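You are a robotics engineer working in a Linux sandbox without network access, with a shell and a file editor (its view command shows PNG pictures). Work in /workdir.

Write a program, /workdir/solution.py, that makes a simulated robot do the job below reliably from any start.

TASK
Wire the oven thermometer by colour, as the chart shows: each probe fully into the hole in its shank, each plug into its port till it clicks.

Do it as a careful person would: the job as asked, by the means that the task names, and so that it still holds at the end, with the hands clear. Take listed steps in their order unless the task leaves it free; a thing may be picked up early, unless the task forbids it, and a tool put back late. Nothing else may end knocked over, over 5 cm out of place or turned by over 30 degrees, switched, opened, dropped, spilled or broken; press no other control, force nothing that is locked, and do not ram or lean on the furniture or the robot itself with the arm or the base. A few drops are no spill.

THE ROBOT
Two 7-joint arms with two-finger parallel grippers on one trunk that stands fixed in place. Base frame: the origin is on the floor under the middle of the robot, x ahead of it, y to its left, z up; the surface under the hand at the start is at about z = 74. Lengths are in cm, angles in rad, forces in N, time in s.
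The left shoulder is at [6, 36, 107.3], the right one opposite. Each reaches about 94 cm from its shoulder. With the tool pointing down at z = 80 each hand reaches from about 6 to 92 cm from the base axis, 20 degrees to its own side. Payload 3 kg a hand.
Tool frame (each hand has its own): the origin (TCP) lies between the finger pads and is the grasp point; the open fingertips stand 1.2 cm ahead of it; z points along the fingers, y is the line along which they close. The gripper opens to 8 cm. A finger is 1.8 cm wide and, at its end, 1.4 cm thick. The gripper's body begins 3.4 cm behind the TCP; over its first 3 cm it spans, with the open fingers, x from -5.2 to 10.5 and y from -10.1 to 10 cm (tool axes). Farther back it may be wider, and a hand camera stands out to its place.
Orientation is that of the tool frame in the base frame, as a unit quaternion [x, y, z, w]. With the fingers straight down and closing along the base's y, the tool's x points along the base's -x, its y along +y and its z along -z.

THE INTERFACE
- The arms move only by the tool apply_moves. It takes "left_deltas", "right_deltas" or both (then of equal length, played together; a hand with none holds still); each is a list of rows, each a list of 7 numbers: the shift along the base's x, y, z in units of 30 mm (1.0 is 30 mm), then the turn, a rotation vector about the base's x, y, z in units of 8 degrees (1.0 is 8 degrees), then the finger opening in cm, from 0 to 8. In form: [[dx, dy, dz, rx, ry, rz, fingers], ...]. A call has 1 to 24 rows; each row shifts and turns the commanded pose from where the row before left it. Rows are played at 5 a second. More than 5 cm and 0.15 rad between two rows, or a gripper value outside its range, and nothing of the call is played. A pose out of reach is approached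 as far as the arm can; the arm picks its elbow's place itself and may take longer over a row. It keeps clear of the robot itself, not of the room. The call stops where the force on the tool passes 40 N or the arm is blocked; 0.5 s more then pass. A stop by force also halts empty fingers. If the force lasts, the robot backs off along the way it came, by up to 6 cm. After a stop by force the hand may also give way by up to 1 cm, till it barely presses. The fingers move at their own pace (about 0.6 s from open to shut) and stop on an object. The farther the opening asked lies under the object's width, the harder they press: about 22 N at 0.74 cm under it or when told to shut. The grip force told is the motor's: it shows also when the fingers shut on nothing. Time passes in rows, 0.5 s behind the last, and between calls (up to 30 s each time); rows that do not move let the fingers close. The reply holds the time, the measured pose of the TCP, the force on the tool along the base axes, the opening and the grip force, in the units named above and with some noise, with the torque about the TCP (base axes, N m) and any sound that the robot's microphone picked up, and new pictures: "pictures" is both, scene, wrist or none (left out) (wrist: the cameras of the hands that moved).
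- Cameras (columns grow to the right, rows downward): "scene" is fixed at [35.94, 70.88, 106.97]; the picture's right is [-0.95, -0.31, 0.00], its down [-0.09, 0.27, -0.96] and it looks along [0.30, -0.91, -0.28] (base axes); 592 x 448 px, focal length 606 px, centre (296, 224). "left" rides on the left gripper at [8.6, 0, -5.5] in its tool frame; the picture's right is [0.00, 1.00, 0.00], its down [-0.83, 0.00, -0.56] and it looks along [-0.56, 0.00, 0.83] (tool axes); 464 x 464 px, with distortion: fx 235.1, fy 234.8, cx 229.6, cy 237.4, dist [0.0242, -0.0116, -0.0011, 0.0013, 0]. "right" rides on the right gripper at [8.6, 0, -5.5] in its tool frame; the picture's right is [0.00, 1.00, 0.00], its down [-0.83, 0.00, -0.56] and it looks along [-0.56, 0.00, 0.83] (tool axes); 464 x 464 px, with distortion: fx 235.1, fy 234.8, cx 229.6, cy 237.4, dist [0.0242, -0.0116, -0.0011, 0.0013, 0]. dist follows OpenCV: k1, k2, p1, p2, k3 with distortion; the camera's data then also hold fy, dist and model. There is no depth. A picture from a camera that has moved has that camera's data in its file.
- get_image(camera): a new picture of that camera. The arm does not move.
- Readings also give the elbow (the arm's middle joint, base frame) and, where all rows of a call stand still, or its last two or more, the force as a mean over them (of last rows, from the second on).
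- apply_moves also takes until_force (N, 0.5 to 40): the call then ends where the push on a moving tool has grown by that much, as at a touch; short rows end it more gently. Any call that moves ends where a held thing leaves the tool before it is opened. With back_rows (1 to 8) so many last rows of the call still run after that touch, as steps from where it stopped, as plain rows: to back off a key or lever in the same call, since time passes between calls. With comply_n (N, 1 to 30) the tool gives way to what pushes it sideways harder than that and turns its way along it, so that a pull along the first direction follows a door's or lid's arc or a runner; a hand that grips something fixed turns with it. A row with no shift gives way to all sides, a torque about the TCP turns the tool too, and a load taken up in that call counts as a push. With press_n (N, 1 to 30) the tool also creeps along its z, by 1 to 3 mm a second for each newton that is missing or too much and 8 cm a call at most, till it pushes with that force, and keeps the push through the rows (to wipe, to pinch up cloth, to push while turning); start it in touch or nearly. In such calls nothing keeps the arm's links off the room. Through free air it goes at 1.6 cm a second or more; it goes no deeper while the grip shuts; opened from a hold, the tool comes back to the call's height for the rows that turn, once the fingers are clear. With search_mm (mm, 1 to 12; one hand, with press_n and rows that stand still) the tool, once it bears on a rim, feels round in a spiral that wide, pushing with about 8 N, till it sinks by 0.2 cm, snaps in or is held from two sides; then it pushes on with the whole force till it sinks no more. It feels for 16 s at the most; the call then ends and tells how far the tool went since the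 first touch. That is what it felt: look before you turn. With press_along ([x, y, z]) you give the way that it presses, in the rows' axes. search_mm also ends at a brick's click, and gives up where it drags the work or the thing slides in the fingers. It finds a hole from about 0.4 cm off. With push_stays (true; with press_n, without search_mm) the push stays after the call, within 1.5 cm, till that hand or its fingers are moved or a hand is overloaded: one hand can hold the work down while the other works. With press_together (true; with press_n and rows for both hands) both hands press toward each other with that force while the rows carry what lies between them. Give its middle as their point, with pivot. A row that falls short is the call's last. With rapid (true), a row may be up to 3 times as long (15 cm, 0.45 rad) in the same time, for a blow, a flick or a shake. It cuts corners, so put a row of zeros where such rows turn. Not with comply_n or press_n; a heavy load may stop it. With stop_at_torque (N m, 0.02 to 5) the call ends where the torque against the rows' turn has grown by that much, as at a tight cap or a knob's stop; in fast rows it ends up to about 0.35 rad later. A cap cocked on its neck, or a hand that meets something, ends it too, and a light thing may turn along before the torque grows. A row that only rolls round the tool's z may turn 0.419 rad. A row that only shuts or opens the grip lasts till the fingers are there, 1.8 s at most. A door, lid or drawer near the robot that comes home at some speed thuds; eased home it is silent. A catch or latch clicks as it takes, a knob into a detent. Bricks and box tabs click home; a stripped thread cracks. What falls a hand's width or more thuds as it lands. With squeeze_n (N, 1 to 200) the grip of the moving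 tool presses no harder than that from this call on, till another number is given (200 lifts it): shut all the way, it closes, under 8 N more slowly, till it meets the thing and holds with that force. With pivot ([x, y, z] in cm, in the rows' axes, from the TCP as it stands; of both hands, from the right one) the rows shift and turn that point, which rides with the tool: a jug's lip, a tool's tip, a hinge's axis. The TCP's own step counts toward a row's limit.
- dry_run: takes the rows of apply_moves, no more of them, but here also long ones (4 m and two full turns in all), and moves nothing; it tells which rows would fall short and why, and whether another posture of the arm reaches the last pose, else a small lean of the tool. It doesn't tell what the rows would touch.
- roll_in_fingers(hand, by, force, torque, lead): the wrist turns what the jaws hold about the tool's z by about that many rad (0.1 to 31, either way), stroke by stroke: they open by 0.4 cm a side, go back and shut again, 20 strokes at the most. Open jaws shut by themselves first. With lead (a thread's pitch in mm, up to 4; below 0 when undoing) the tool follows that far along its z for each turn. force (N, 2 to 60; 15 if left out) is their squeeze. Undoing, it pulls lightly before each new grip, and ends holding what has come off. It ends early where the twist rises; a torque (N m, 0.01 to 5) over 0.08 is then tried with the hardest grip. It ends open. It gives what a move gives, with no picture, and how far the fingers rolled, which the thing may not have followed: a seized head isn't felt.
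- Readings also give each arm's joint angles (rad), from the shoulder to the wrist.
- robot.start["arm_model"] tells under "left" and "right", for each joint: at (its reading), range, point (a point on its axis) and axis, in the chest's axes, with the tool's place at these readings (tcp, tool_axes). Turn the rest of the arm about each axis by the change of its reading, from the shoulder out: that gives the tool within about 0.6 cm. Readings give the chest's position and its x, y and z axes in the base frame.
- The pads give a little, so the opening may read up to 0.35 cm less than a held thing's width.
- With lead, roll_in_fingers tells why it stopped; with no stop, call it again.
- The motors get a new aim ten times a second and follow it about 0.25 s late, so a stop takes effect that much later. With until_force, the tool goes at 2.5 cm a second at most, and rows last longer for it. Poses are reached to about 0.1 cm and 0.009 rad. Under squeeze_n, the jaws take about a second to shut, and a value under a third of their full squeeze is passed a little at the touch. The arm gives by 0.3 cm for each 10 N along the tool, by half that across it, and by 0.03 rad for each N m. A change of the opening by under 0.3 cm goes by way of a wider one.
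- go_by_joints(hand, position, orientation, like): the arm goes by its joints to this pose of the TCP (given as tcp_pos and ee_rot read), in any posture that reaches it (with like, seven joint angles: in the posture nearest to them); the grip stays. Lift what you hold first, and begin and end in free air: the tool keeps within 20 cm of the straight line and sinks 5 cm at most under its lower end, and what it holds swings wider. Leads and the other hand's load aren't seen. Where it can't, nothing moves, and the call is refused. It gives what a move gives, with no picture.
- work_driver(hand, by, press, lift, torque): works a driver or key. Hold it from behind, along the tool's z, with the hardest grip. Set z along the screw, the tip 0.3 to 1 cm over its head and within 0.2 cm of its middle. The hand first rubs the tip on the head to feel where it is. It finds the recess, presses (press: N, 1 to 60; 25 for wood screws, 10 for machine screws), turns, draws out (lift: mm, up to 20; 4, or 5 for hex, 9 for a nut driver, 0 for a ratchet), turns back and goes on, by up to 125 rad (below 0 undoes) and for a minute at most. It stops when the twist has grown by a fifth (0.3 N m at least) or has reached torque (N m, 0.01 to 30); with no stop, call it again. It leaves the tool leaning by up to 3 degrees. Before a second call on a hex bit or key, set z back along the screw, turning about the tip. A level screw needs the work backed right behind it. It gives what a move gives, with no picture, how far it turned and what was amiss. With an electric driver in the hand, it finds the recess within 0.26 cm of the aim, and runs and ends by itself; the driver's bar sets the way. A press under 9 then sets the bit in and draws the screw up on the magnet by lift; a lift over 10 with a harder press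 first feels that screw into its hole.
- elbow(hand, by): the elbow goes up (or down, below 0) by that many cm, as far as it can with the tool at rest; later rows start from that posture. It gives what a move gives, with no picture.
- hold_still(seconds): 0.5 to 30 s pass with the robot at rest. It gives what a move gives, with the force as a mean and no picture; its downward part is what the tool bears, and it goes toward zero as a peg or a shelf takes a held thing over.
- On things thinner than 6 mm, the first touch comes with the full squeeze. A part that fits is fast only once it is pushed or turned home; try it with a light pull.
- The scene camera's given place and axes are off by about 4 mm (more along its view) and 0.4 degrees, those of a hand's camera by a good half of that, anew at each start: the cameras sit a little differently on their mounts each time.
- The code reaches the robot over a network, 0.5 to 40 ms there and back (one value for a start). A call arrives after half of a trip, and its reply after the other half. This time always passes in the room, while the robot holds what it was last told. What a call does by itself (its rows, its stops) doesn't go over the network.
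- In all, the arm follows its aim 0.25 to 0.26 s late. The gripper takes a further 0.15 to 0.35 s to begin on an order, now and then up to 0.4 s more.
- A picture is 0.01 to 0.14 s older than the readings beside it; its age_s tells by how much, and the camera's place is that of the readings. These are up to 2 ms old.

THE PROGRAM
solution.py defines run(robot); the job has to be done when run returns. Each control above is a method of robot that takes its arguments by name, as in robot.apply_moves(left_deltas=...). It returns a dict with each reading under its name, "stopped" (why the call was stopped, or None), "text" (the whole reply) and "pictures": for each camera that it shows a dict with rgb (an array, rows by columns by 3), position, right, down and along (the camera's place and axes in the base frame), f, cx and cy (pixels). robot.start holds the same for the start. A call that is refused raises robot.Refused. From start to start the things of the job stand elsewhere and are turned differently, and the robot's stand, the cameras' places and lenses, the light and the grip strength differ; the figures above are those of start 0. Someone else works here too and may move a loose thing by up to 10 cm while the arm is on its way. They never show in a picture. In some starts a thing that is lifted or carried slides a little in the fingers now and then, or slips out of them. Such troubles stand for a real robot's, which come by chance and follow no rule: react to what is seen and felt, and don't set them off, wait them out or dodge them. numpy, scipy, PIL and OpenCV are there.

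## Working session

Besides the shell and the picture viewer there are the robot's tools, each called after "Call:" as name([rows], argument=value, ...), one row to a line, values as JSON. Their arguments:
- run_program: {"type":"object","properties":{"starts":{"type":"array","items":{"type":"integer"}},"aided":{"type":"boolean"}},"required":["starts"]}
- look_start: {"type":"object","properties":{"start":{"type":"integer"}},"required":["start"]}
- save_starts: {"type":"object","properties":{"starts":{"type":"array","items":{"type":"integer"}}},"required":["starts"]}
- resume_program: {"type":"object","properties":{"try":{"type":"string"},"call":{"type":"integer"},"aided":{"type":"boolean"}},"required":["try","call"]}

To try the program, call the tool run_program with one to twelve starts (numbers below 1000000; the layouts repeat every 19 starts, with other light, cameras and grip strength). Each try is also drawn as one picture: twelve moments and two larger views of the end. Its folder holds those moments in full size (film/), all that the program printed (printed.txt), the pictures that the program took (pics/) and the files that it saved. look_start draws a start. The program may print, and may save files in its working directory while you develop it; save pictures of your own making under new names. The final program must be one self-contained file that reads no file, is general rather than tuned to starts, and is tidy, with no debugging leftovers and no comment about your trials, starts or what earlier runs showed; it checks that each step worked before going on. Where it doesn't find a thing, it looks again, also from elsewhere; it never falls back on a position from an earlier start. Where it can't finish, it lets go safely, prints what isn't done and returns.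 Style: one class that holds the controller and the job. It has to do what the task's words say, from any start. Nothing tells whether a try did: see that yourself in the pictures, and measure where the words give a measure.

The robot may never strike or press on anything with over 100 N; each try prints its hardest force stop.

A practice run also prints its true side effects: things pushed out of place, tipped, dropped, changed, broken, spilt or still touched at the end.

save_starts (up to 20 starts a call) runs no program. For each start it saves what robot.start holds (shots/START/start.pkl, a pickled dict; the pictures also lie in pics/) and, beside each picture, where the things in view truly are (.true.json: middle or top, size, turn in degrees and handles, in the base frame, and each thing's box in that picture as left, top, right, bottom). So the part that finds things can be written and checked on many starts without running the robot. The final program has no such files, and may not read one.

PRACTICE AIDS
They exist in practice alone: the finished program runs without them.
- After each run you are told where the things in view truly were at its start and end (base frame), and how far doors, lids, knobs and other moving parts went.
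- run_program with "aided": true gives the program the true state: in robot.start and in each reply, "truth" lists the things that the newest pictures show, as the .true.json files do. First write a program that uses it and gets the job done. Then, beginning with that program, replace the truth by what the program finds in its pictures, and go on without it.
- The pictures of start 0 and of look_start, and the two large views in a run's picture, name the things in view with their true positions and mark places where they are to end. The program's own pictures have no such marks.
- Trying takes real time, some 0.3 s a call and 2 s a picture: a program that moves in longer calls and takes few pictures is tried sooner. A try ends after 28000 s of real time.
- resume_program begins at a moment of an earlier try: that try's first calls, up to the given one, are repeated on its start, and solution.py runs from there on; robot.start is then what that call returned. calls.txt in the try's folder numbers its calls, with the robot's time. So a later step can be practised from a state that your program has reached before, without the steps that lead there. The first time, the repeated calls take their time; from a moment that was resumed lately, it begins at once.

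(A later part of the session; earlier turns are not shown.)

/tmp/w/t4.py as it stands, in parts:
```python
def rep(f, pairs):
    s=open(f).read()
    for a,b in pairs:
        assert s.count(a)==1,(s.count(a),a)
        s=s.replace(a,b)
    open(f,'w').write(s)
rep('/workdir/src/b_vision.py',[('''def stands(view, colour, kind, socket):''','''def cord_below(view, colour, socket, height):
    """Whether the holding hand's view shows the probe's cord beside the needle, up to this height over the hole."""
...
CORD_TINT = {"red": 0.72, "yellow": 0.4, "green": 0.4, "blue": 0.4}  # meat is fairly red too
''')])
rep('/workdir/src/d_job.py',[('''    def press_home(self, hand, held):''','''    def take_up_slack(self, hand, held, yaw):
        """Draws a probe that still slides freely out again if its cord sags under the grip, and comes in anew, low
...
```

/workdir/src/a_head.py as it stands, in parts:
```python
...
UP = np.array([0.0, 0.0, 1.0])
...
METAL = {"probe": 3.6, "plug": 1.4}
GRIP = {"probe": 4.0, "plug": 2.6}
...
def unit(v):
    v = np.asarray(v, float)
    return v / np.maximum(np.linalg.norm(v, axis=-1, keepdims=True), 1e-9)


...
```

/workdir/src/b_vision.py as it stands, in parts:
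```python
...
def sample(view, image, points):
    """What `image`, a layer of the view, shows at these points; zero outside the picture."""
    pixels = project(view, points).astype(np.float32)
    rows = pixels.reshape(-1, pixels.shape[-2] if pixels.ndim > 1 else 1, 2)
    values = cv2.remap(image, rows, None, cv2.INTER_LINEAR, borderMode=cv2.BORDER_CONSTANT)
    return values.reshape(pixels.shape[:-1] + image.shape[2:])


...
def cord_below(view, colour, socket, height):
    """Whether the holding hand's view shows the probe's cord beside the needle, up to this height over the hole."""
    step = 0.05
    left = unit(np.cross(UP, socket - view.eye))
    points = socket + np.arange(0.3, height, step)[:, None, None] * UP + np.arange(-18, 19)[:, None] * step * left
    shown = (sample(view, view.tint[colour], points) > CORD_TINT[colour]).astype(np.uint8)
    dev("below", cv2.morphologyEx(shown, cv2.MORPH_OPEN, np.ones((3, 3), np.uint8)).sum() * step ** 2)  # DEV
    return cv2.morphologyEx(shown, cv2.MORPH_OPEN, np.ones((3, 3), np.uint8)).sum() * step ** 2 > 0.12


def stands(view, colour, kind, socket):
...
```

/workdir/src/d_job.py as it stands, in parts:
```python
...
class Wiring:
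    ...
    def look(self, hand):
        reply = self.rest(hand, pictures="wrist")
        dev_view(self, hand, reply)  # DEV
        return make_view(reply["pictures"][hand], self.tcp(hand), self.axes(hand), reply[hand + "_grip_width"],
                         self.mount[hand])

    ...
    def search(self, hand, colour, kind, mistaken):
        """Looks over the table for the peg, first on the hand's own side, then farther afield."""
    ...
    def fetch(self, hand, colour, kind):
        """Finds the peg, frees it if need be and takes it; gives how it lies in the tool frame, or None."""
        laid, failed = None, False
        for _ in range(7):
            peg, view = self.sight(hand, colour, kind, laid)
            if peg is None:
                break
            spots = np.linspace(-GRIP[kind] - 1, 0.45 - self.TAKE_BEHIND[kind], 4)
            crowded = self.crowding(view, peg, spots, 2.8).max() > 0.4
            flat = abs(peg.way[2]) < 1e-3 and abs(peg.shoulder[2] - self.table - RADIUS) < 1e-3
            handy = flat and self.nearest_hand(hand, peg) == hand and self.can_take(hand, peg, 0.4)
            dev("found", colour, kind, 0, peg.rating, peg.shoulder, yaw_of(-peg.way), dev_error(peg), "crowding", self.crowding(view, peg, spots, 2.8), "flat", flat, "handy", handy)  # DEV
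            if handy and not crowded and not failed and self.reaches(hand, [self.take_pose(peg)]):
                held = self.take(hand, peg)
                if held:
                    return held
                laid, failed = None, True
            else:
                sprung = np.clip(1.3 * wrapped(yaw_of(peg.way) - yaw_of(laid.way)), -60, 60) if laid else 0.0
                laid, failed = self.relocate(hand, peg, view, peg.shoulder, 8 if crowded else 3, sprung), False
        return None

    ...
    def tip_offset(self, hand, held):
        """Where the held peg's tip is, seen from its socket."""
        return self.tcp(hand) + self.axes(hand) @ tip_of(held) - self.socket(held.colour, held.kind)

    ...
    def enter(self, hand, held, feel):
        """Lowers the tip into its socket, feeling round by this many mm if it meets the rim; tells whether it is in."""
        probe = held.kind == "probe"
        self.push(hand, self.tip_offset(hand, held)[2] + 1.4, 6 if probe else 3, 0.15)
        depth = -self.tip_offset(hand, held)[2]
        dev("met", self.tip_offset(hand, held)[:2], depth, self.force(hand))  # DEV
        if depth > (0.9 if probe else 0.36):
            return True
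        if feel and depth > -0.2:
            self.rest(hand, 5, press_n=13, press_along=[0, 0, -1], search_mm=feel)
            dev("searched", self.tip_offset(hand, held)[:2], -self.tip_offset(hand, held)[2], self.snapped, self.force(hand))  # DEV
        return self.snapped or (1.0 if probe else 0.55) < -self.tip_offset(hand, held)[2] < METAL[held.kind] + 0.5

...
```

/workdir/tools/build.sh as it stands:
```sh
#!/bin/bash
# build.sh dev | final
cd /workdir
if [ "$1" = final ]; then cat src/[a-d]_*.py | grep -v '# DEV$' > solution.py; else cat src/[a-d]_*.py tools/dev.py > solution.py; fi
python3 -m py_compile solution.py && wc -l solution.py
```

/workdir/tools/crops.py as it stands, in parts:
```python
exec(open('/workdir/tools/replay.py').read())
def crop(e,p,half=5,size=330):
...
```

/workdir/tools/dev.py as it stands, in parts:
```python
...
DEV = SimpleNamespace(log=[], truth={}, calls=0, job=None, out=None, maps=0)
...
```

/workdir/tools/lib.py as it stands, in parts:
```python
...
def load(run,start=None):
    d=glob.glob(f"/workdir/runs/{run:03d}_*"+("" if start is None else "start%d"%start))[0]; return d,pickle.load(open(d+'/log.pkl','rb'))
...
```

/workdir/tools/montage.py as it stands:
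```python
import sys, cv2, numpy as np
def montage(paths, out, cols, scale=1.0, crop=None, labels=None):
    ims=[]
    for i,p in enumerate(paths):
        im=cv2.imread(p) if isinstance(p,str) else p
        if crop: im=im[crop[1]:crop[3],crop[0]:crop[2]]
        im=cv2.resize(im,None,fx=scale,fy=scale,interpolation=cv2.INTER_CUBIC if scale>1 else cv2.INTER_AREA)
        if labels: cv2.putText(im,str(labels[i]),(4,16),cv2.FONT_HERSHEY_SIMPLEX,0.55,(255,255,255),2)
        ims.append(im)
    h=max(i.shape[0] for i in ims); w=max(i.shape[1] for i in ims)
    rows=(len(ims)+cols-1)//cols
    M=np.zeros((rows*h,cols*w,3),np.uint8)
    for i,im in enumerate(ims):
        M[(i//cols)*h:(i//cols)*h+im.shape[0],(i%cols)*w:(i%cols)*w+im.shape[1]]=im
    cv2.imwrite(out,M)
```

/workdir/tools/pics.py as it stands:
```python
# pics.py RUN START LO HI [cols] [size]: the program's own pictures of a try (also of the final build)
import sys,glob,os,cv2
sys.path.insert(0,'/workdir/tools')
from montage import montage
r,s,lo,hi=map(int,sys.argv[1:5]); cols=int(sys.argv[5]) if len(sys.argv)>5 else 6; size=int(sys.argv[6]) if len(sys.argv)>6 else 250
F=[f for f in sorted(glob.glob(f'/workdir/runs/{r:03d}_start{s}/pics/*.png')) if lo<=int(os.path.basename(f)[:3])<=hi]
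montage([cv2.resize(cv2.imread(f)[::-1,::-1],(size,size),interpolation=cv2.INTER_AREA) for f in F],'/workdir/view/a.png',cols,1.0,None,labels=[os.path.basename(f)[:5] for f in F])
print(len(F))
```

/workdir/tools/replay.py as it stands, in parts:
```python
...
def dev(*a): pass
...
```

View /workdir/view/a.png

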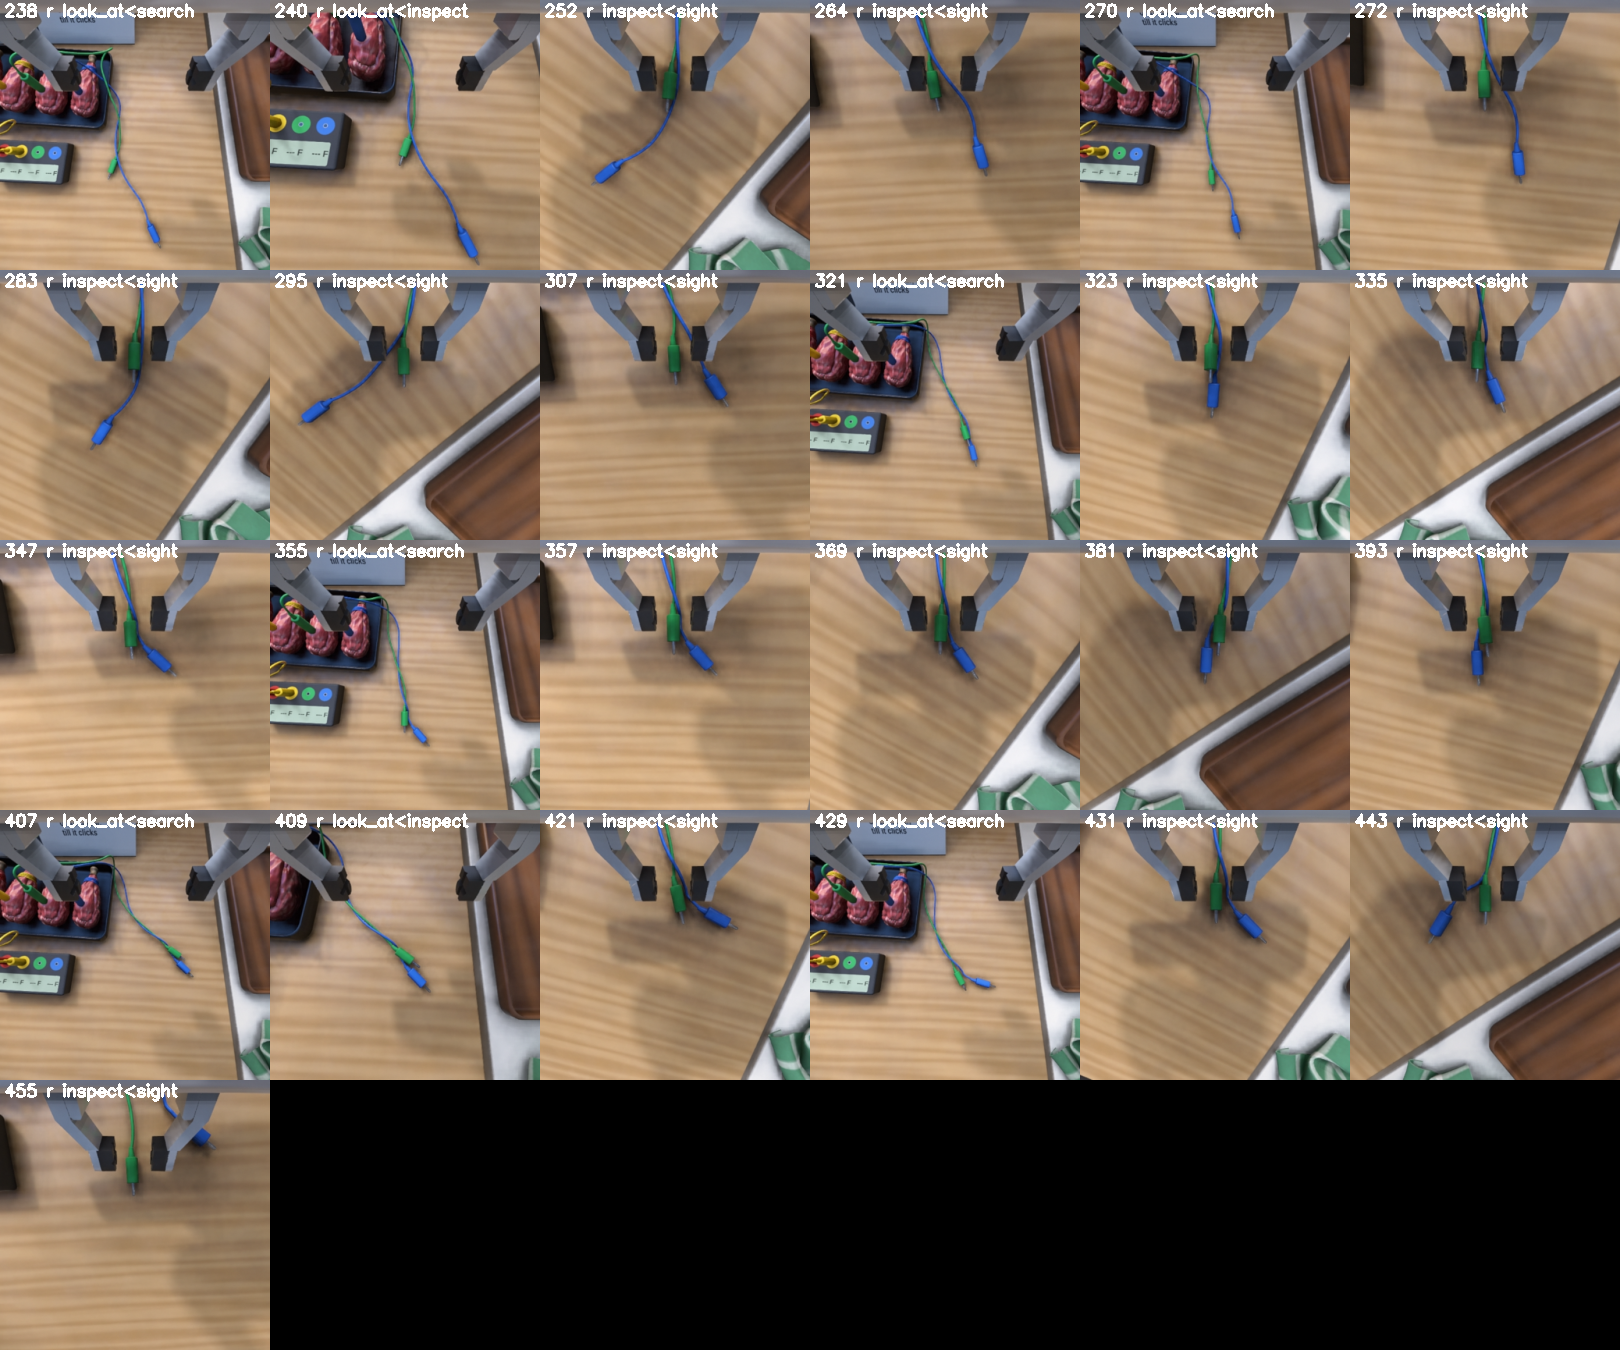

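```bash
cd /workdir && cat > /tmp/w/b.py <<'E'
import glob,re
for d in sorted(glob.glob('/workdir/runs/02[789]_*')+glob.glob('/workdir/runs/030_*')+glob.glob('/workdir/runs/036_*')):
    seq=[];key=None
    for l in open(d+'/dev.txt'):
        w=l.split()
        if len(w)>4 and w[2]=='found':
            c=[float(x) for x in re.search(r'crowding \[(.*?)\]',l).group(1).split()]
            seq.append(''.join('#' if x>.4 else '.' for x in c)+('' if 'handy True' in l else 'n'))
        if len(w)>4 and w[2]=='RESULT':
            if len(seq)>=3: print(d[14:],int(d.split('start')[1])%19,w[3],w[4],' '.join(seq))
            seq=[]
E
python /tmp/w/b.py
cat > /tmp/w/c.py <<'E'
exec(open('/workdir/tools/replay.py').read())
ims=[]
for run in (38,39):
  d,L=load(run,249)
  for e in L:
    v=ev(e); s=e['holes']['green']; step=.05
    left=unit(np.cross(UP,s-v.eye)); pts=s+np.arange(2.4,-0.5,-step)[:,None,None]*UP-np.arange(-40,41)[:,None]*step*left
    t=sample(v,v.tint['green'],pts); rgb=sample(v,v.rgb,pts)
    ims.append(cv2.resize(np.vstack([rgb[...,::-1],np.repeat(t[...,None]*255,3,2),np.repeat((t[...,None]>.4)*255,3,2)]).astype(np.uint8),None,fx=1.8,fy=1.8))
montage(ims,'/workdir/view/a.png',10,1.0,None)
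E
python /tmp/w/c.py
```

```text
027_start108 13 green probe .###n #### ....
027_start45 7 green plug ....n ....n ....
027_start49 11 yellow probe ....n #### ####n #### ....
027_start50 12 yellow plug ..## #### ....
027_start54 16 green plug #...n ....n ....
027_start56 18 blue probe ....n .... .... ....
027_start89 13 green plug #...n ....n ....n ##..n ....
028_start127 13 green probe .###n ###. ....
028_start57 0 green plug ##..n #### ....
029_start66 9 green plug ....n ....n ....
030_start206 16 blue plug ....n ....n ....n ....
030_start207 17 yellow probe ....n .... .... ....
030_start209 0 green plug ....n ....n ....
036_start235 7 green plug ....n ....n ....
036_start266 0 green plug ####n #### #### ###. #### ###. #... #### #..# #### #### #### ##.# ##.# #..# #### ##.. ###. ....
036_start268 2 blue probe ....n ....n ....
```

View /workdir/view/a.png

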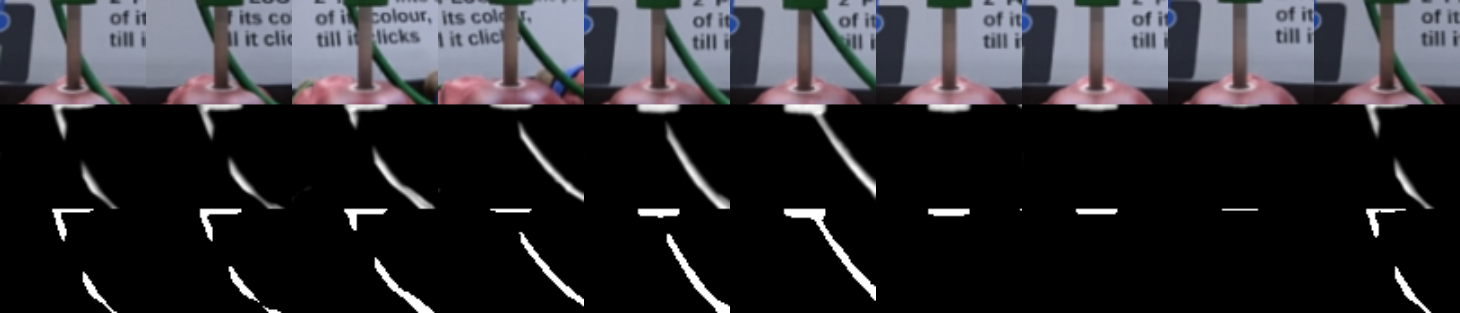

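```bash
cd /workdir && cat > /tmp/w/t5.py <<'E'
exec(open('/tmp/w/t4.py').read().split("rep('/workdir/src/b_vision.py'")[0])
rep('/workdir/src/b_vision.py',[('''    step = 0.05
    left = unit(np.cross(UP, socket - view.eye))
    points = socket + np.arange(0.3, height, step)[:, None, None] * UP + np.arange(-18, 19)[:, None] * step * left
    shown = (sample(view, view.tint[colour], points) > CORD_TINT[colour]).astype(np.uint8)
    dev("below", cv2.morphologyEx(shown, cv2.MORPH_OPEN, np.ones((3, 3), np.uint8)).sum() * step ** 2)  # DEV
    return cv2.morphologyEx(shown, cv2.MORPH_OPEN, np.ones((3, 3), np.uint8)).sum() * step ** 2 > 0.12
''','''    step = 0.05
    left = unit(np.cross(UP, socket - view.eye))
    points = socket + np.arange(0.2, height, step)[:, None, None] * UP + np.arange(-1.1, 1.11, step)[:, None] * left
    shown = (sample(view, view.tint[colour], points) > CORD_TINT[colour]).astype(np.uint8)
    area = cv2.morphologyEx(shown, cv2.MORPH_OPEN, np.ones((3, 3), np.uint8)).sum() * step ** 2
    dev("below", area)  # DEV
    return area > 0.08
''')])
rep('/workdir/src/d_job.py',[('''        """Finds the peg, frees it if need be and takes it; gives how it lies in the tool frame, or None."""
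        laid, failed = None, False
        for _ in range(7):
''','''        """Finds the peg, frees it if need be and takes it; gives how it lies in the tool frame, or None. A cord that
        still crosses its tail after two moves is twisted with its own, and only has to be clear of the pads."""
        laid, failed = None, False
        for moves in range(7):
'''),
('''            spots = np.linspace(-GRIP[kind] - 1, 0.45 - self.TAKE_BEHIND[kind], 4)
''','''            spots = np.linspace(0.45 - self.TAKE_BEHIND[kind], -GRIP[kind] - 1, 4)[:4 if moves < 2 else 1]
'''),
('''            depth = -self.tip_offset(hand, held)[2]
            if depth > self.FREE_DEPTH or not cord_below(self.look(hand), held.colour, socket, METAL["probe"] - depth - 0.3):
''','''            depth = -self.tip_offset(hand, held)[2]
            gap = METAL[held.kind] - depth
            if depth > self.FREE_DEPTH or not cord_below(self.look(hand), held.colour, socket, gap - 0.35):
''')])
E
python /tmp/w/t5.py; python tools/resume.py 36 266 228 'job.wire(); job.report(job.review())'; sed -n '/^\[22[0-9]/p;/^\[23[0-9]/p' runs/036_start266/dev.txt | cut -c1-100
```

```text
1692 solution.py
[222 393s] fitheld (0.46 0.59 -5.19 [0.29 0.   0.07] )
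[222 393s] held 0.46 41.25 1.88 1.26
[222 393s] trace 0.14 [-0.2  0.6 -0.1  0.3  1.1  0.3]
[222 393s] socket 1.00 [ 0.05 -0.07  0.  ]
[224 396s] aimed [-0.02 -0.01  0.24]
[225 397s] met [ 0.03 -0.02] -0.01 [ 0.4 -0.1  0.9]
[226 401s] searched [ 0.15 -0.22] 0.92 False [0.8 0.7 0.5]
[227 402s] pushed [ 0.18 -0.18] 0.98 False [ 0.2  0.  -0.2]
[228 404s] pushed [ 0.14 -0.15] 1.32 True [-0.3  0.7 -0.5]
[229 405s] ease [-0.3  0.4 -0.1]
[231 408s] RESULT red plug True True
[236 418s] uncover green ()
```

```bash
cd /workdir && python tools/resume.py 36 266 236 'job.wire(); job.report(job.review())'
```

```text
1692 solution.py
```

Call:
resume_program(try="036_start266", call=236)

```text
start 266: the program ran to its end; ended at 620 s after 122 calls; force stops 0; side effects: none; picture: runs/040_start266/film.png
truly, at the start (base frame, cm): red probe lead middle [61.5, 17.1, 74.2]; red plug middle [48.8, 21.0, 74.6], turned 59.0 degrees; red probe middle [48.1, 16.7, 74.6], turned 59.0 degrees; yellow probe lead middle [62.1, 10.2, 74.2]; yellow plug middle [48.6, 10.1, 74.6], turned 79.0 degrees; yellow probe middle [49.4, 5.9, 74.6], turned 79.0 degrees; green probe lead middle [68.5, -29.7, 74.2]; green plug middle [56.8, -20.8, 74.6], turned 60.0 degrees; green probe middle [56.2, -25.0, 74.6], turned 60.0 degrees; blue probe lead middle [59.6, -25.8, 74.5]; blue plug middle [45.6, -29.5, 74.6], turned 110.0 degrees; blue probe middle [48.5, -32.7, 74.6], turned 110.0 degrees; red-tied lamb shank middle [75.0, 5.1, 77.2], turned -4.0 degrees; red tomato half middle [58.5, 40.3, 75.7], turned 90.0 degrees; oven thermometer middle [58.2, -5.6, 75.6], turned -94.0 degrees; yellow tomato half middle [65.1, 40.3, 75.7], turned 90.0 degrees
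truly, at the end (base frame, cm): red probe lead middle [66.4, 7.2, 80.2]; red plug middle [60.1, -1.4, 78.3], turned 0.0 degrees; red probe middle [71.9, 5.4, 80.6], turned 108.0 degrees; yellow probe lead middle [66.3, 1.3, 79.8]; yellow plug middle [59.9, -4.5, 78.3], turned -63.0 degrees; yellow probe middle [71.4, -1.4, 80.6], turned 108.0 degrees; green probe lead middle [67.8, -11.5, 79.5]; green plug middle [59.6, -7.6, 78.4], turned 161.0 degrees; green probe middle [70.8, -8.3, 80.6], turned 88.0 degrees; blue probe lead middle [67.7, -12.5, 80.4]; blue plug middle [59.4, -10.7, 78.3], turned 152.0 degrees; blue probe middle [70.3, -15.0, 80.6], turned 65.0 degrees; oven thermometer middle [58.1, -5.9, 75.6], turned -94.0 degrees; yellow-tied lamb shank middle [74.5, -1.7, 77.2], turned -7.0 degrees; green-tied lamb shank middle [73.9, -8.5, 77.2], turned -4.0 degrees; red-tied lamb shank middle [75.0, 5.1, 77.2], turned -6.0 degrees
Done: all four probes and plugs are in.
```

```bash
cd /workdir && python tools/brief.py 40 266 100 | cut -c1-900; python tools/pics.py 40 266 0 999 6 260
```

```text
== 040_start266
 8:gl 0.88 CROWD reloc1.13 L2 20:gl 0.99 CROWD reloc1.19 <[25 461s] CAUGHT> L2 32:gl 0.97 took1.14 C11/62/5 W26/115/6 fit0.49/0.50/6.79 p+5.0b1.52 507s] FAILED  False False
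 58:gl 1.00 took1.22 C11/62/5 W26/115/6 fit0.55/0.48/-11.47 p-10.4b1.77 T- sock1.00/0.03 aim0.07 met0.19 sear(0.31,0.89,1N) push(0.30,0.88,1N) push(0.31,0.97,2N) <[82 558s] short right ([59.3  -8.23 78.06] 62.25 35.29) ([59.33 -8.2  78.98] 62.22 35.48) (-0.30 0.8> push(0.26,1.37,23N) e21 e10 e5 566s] 
94:bl 0.89 took1.13 C11/62/5 W26/115/6 fit0.58/0.33/2.46 p+0.8b1.77 T- sock1.00/0.36 aim0.08 met0.20 sear(0.03,1.38,1N) e1 609s] 
<[119 613s] review ((red probe))> <[122 620s] review ()> <[122 620s] end cpu 7.80>
25
```

View /workdir/view/a.png

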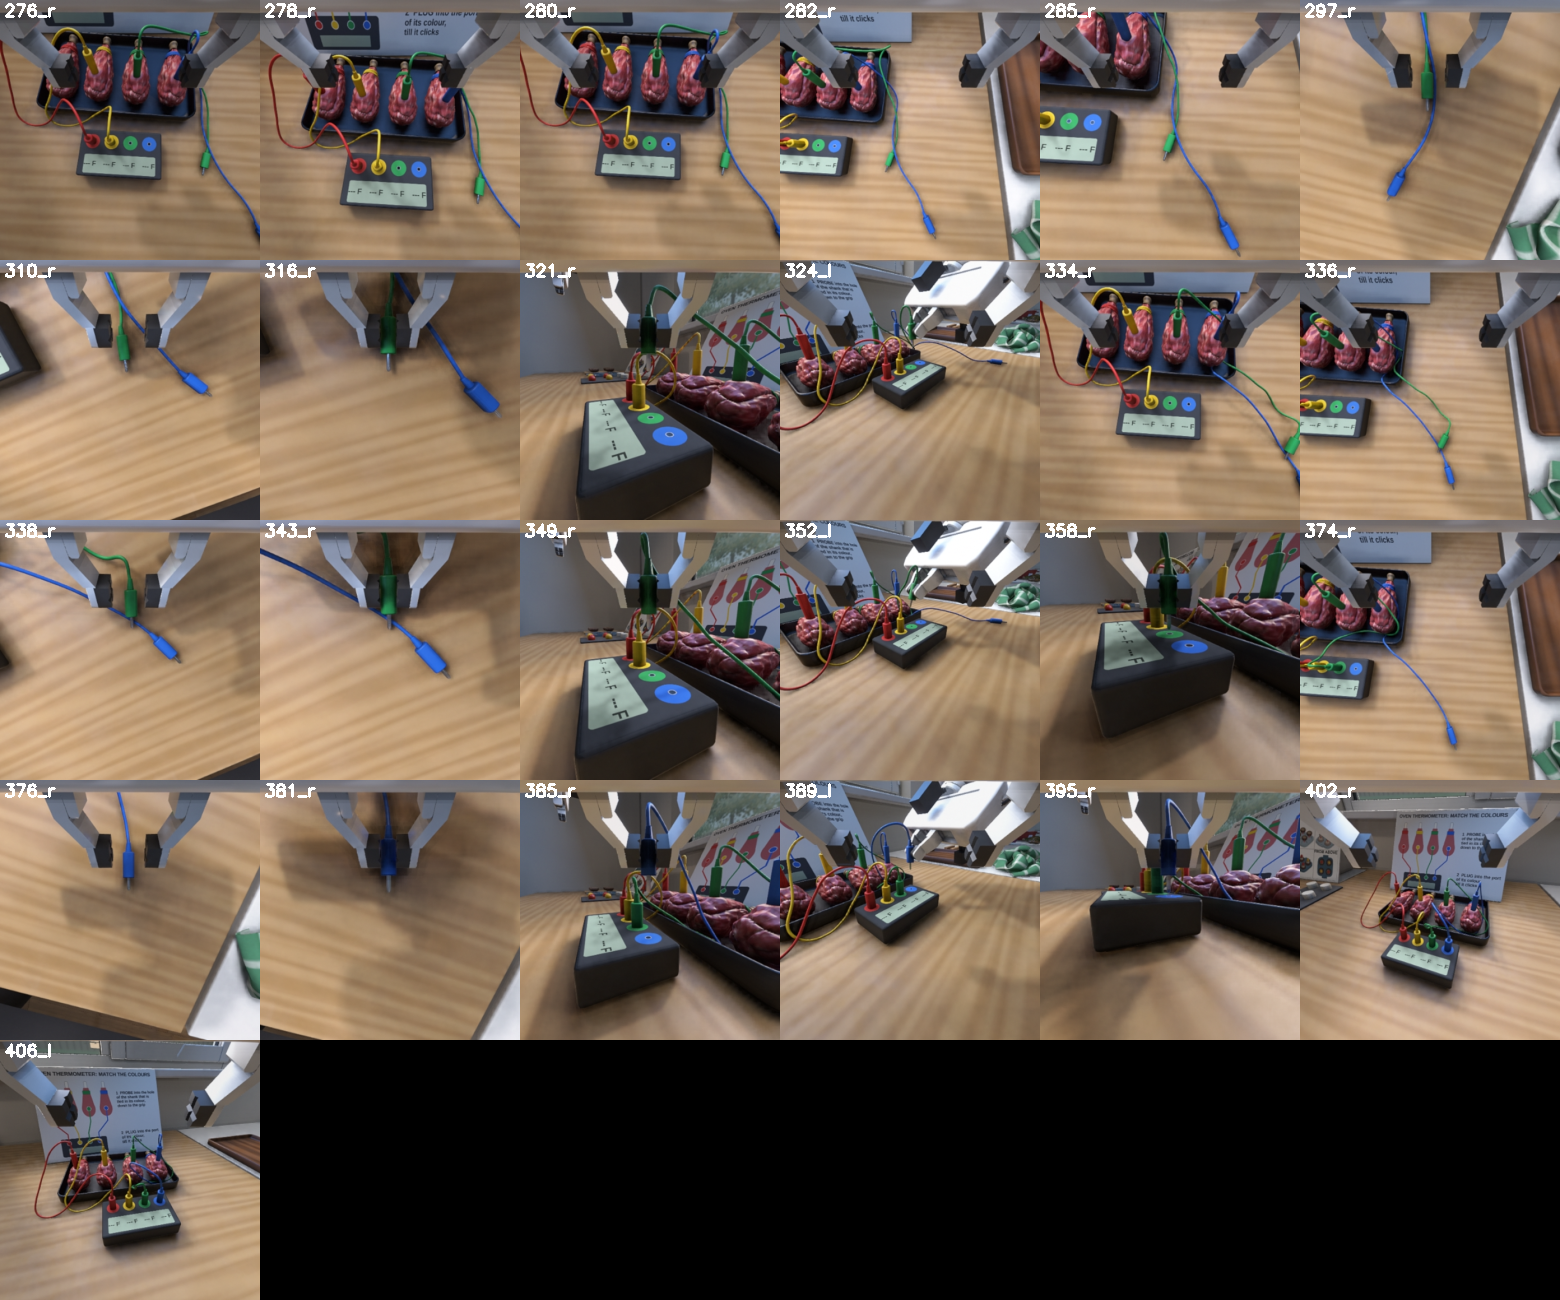

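```bash
cd /workdir; tools/build.sh dev
```

```text
1692 solution.py
```

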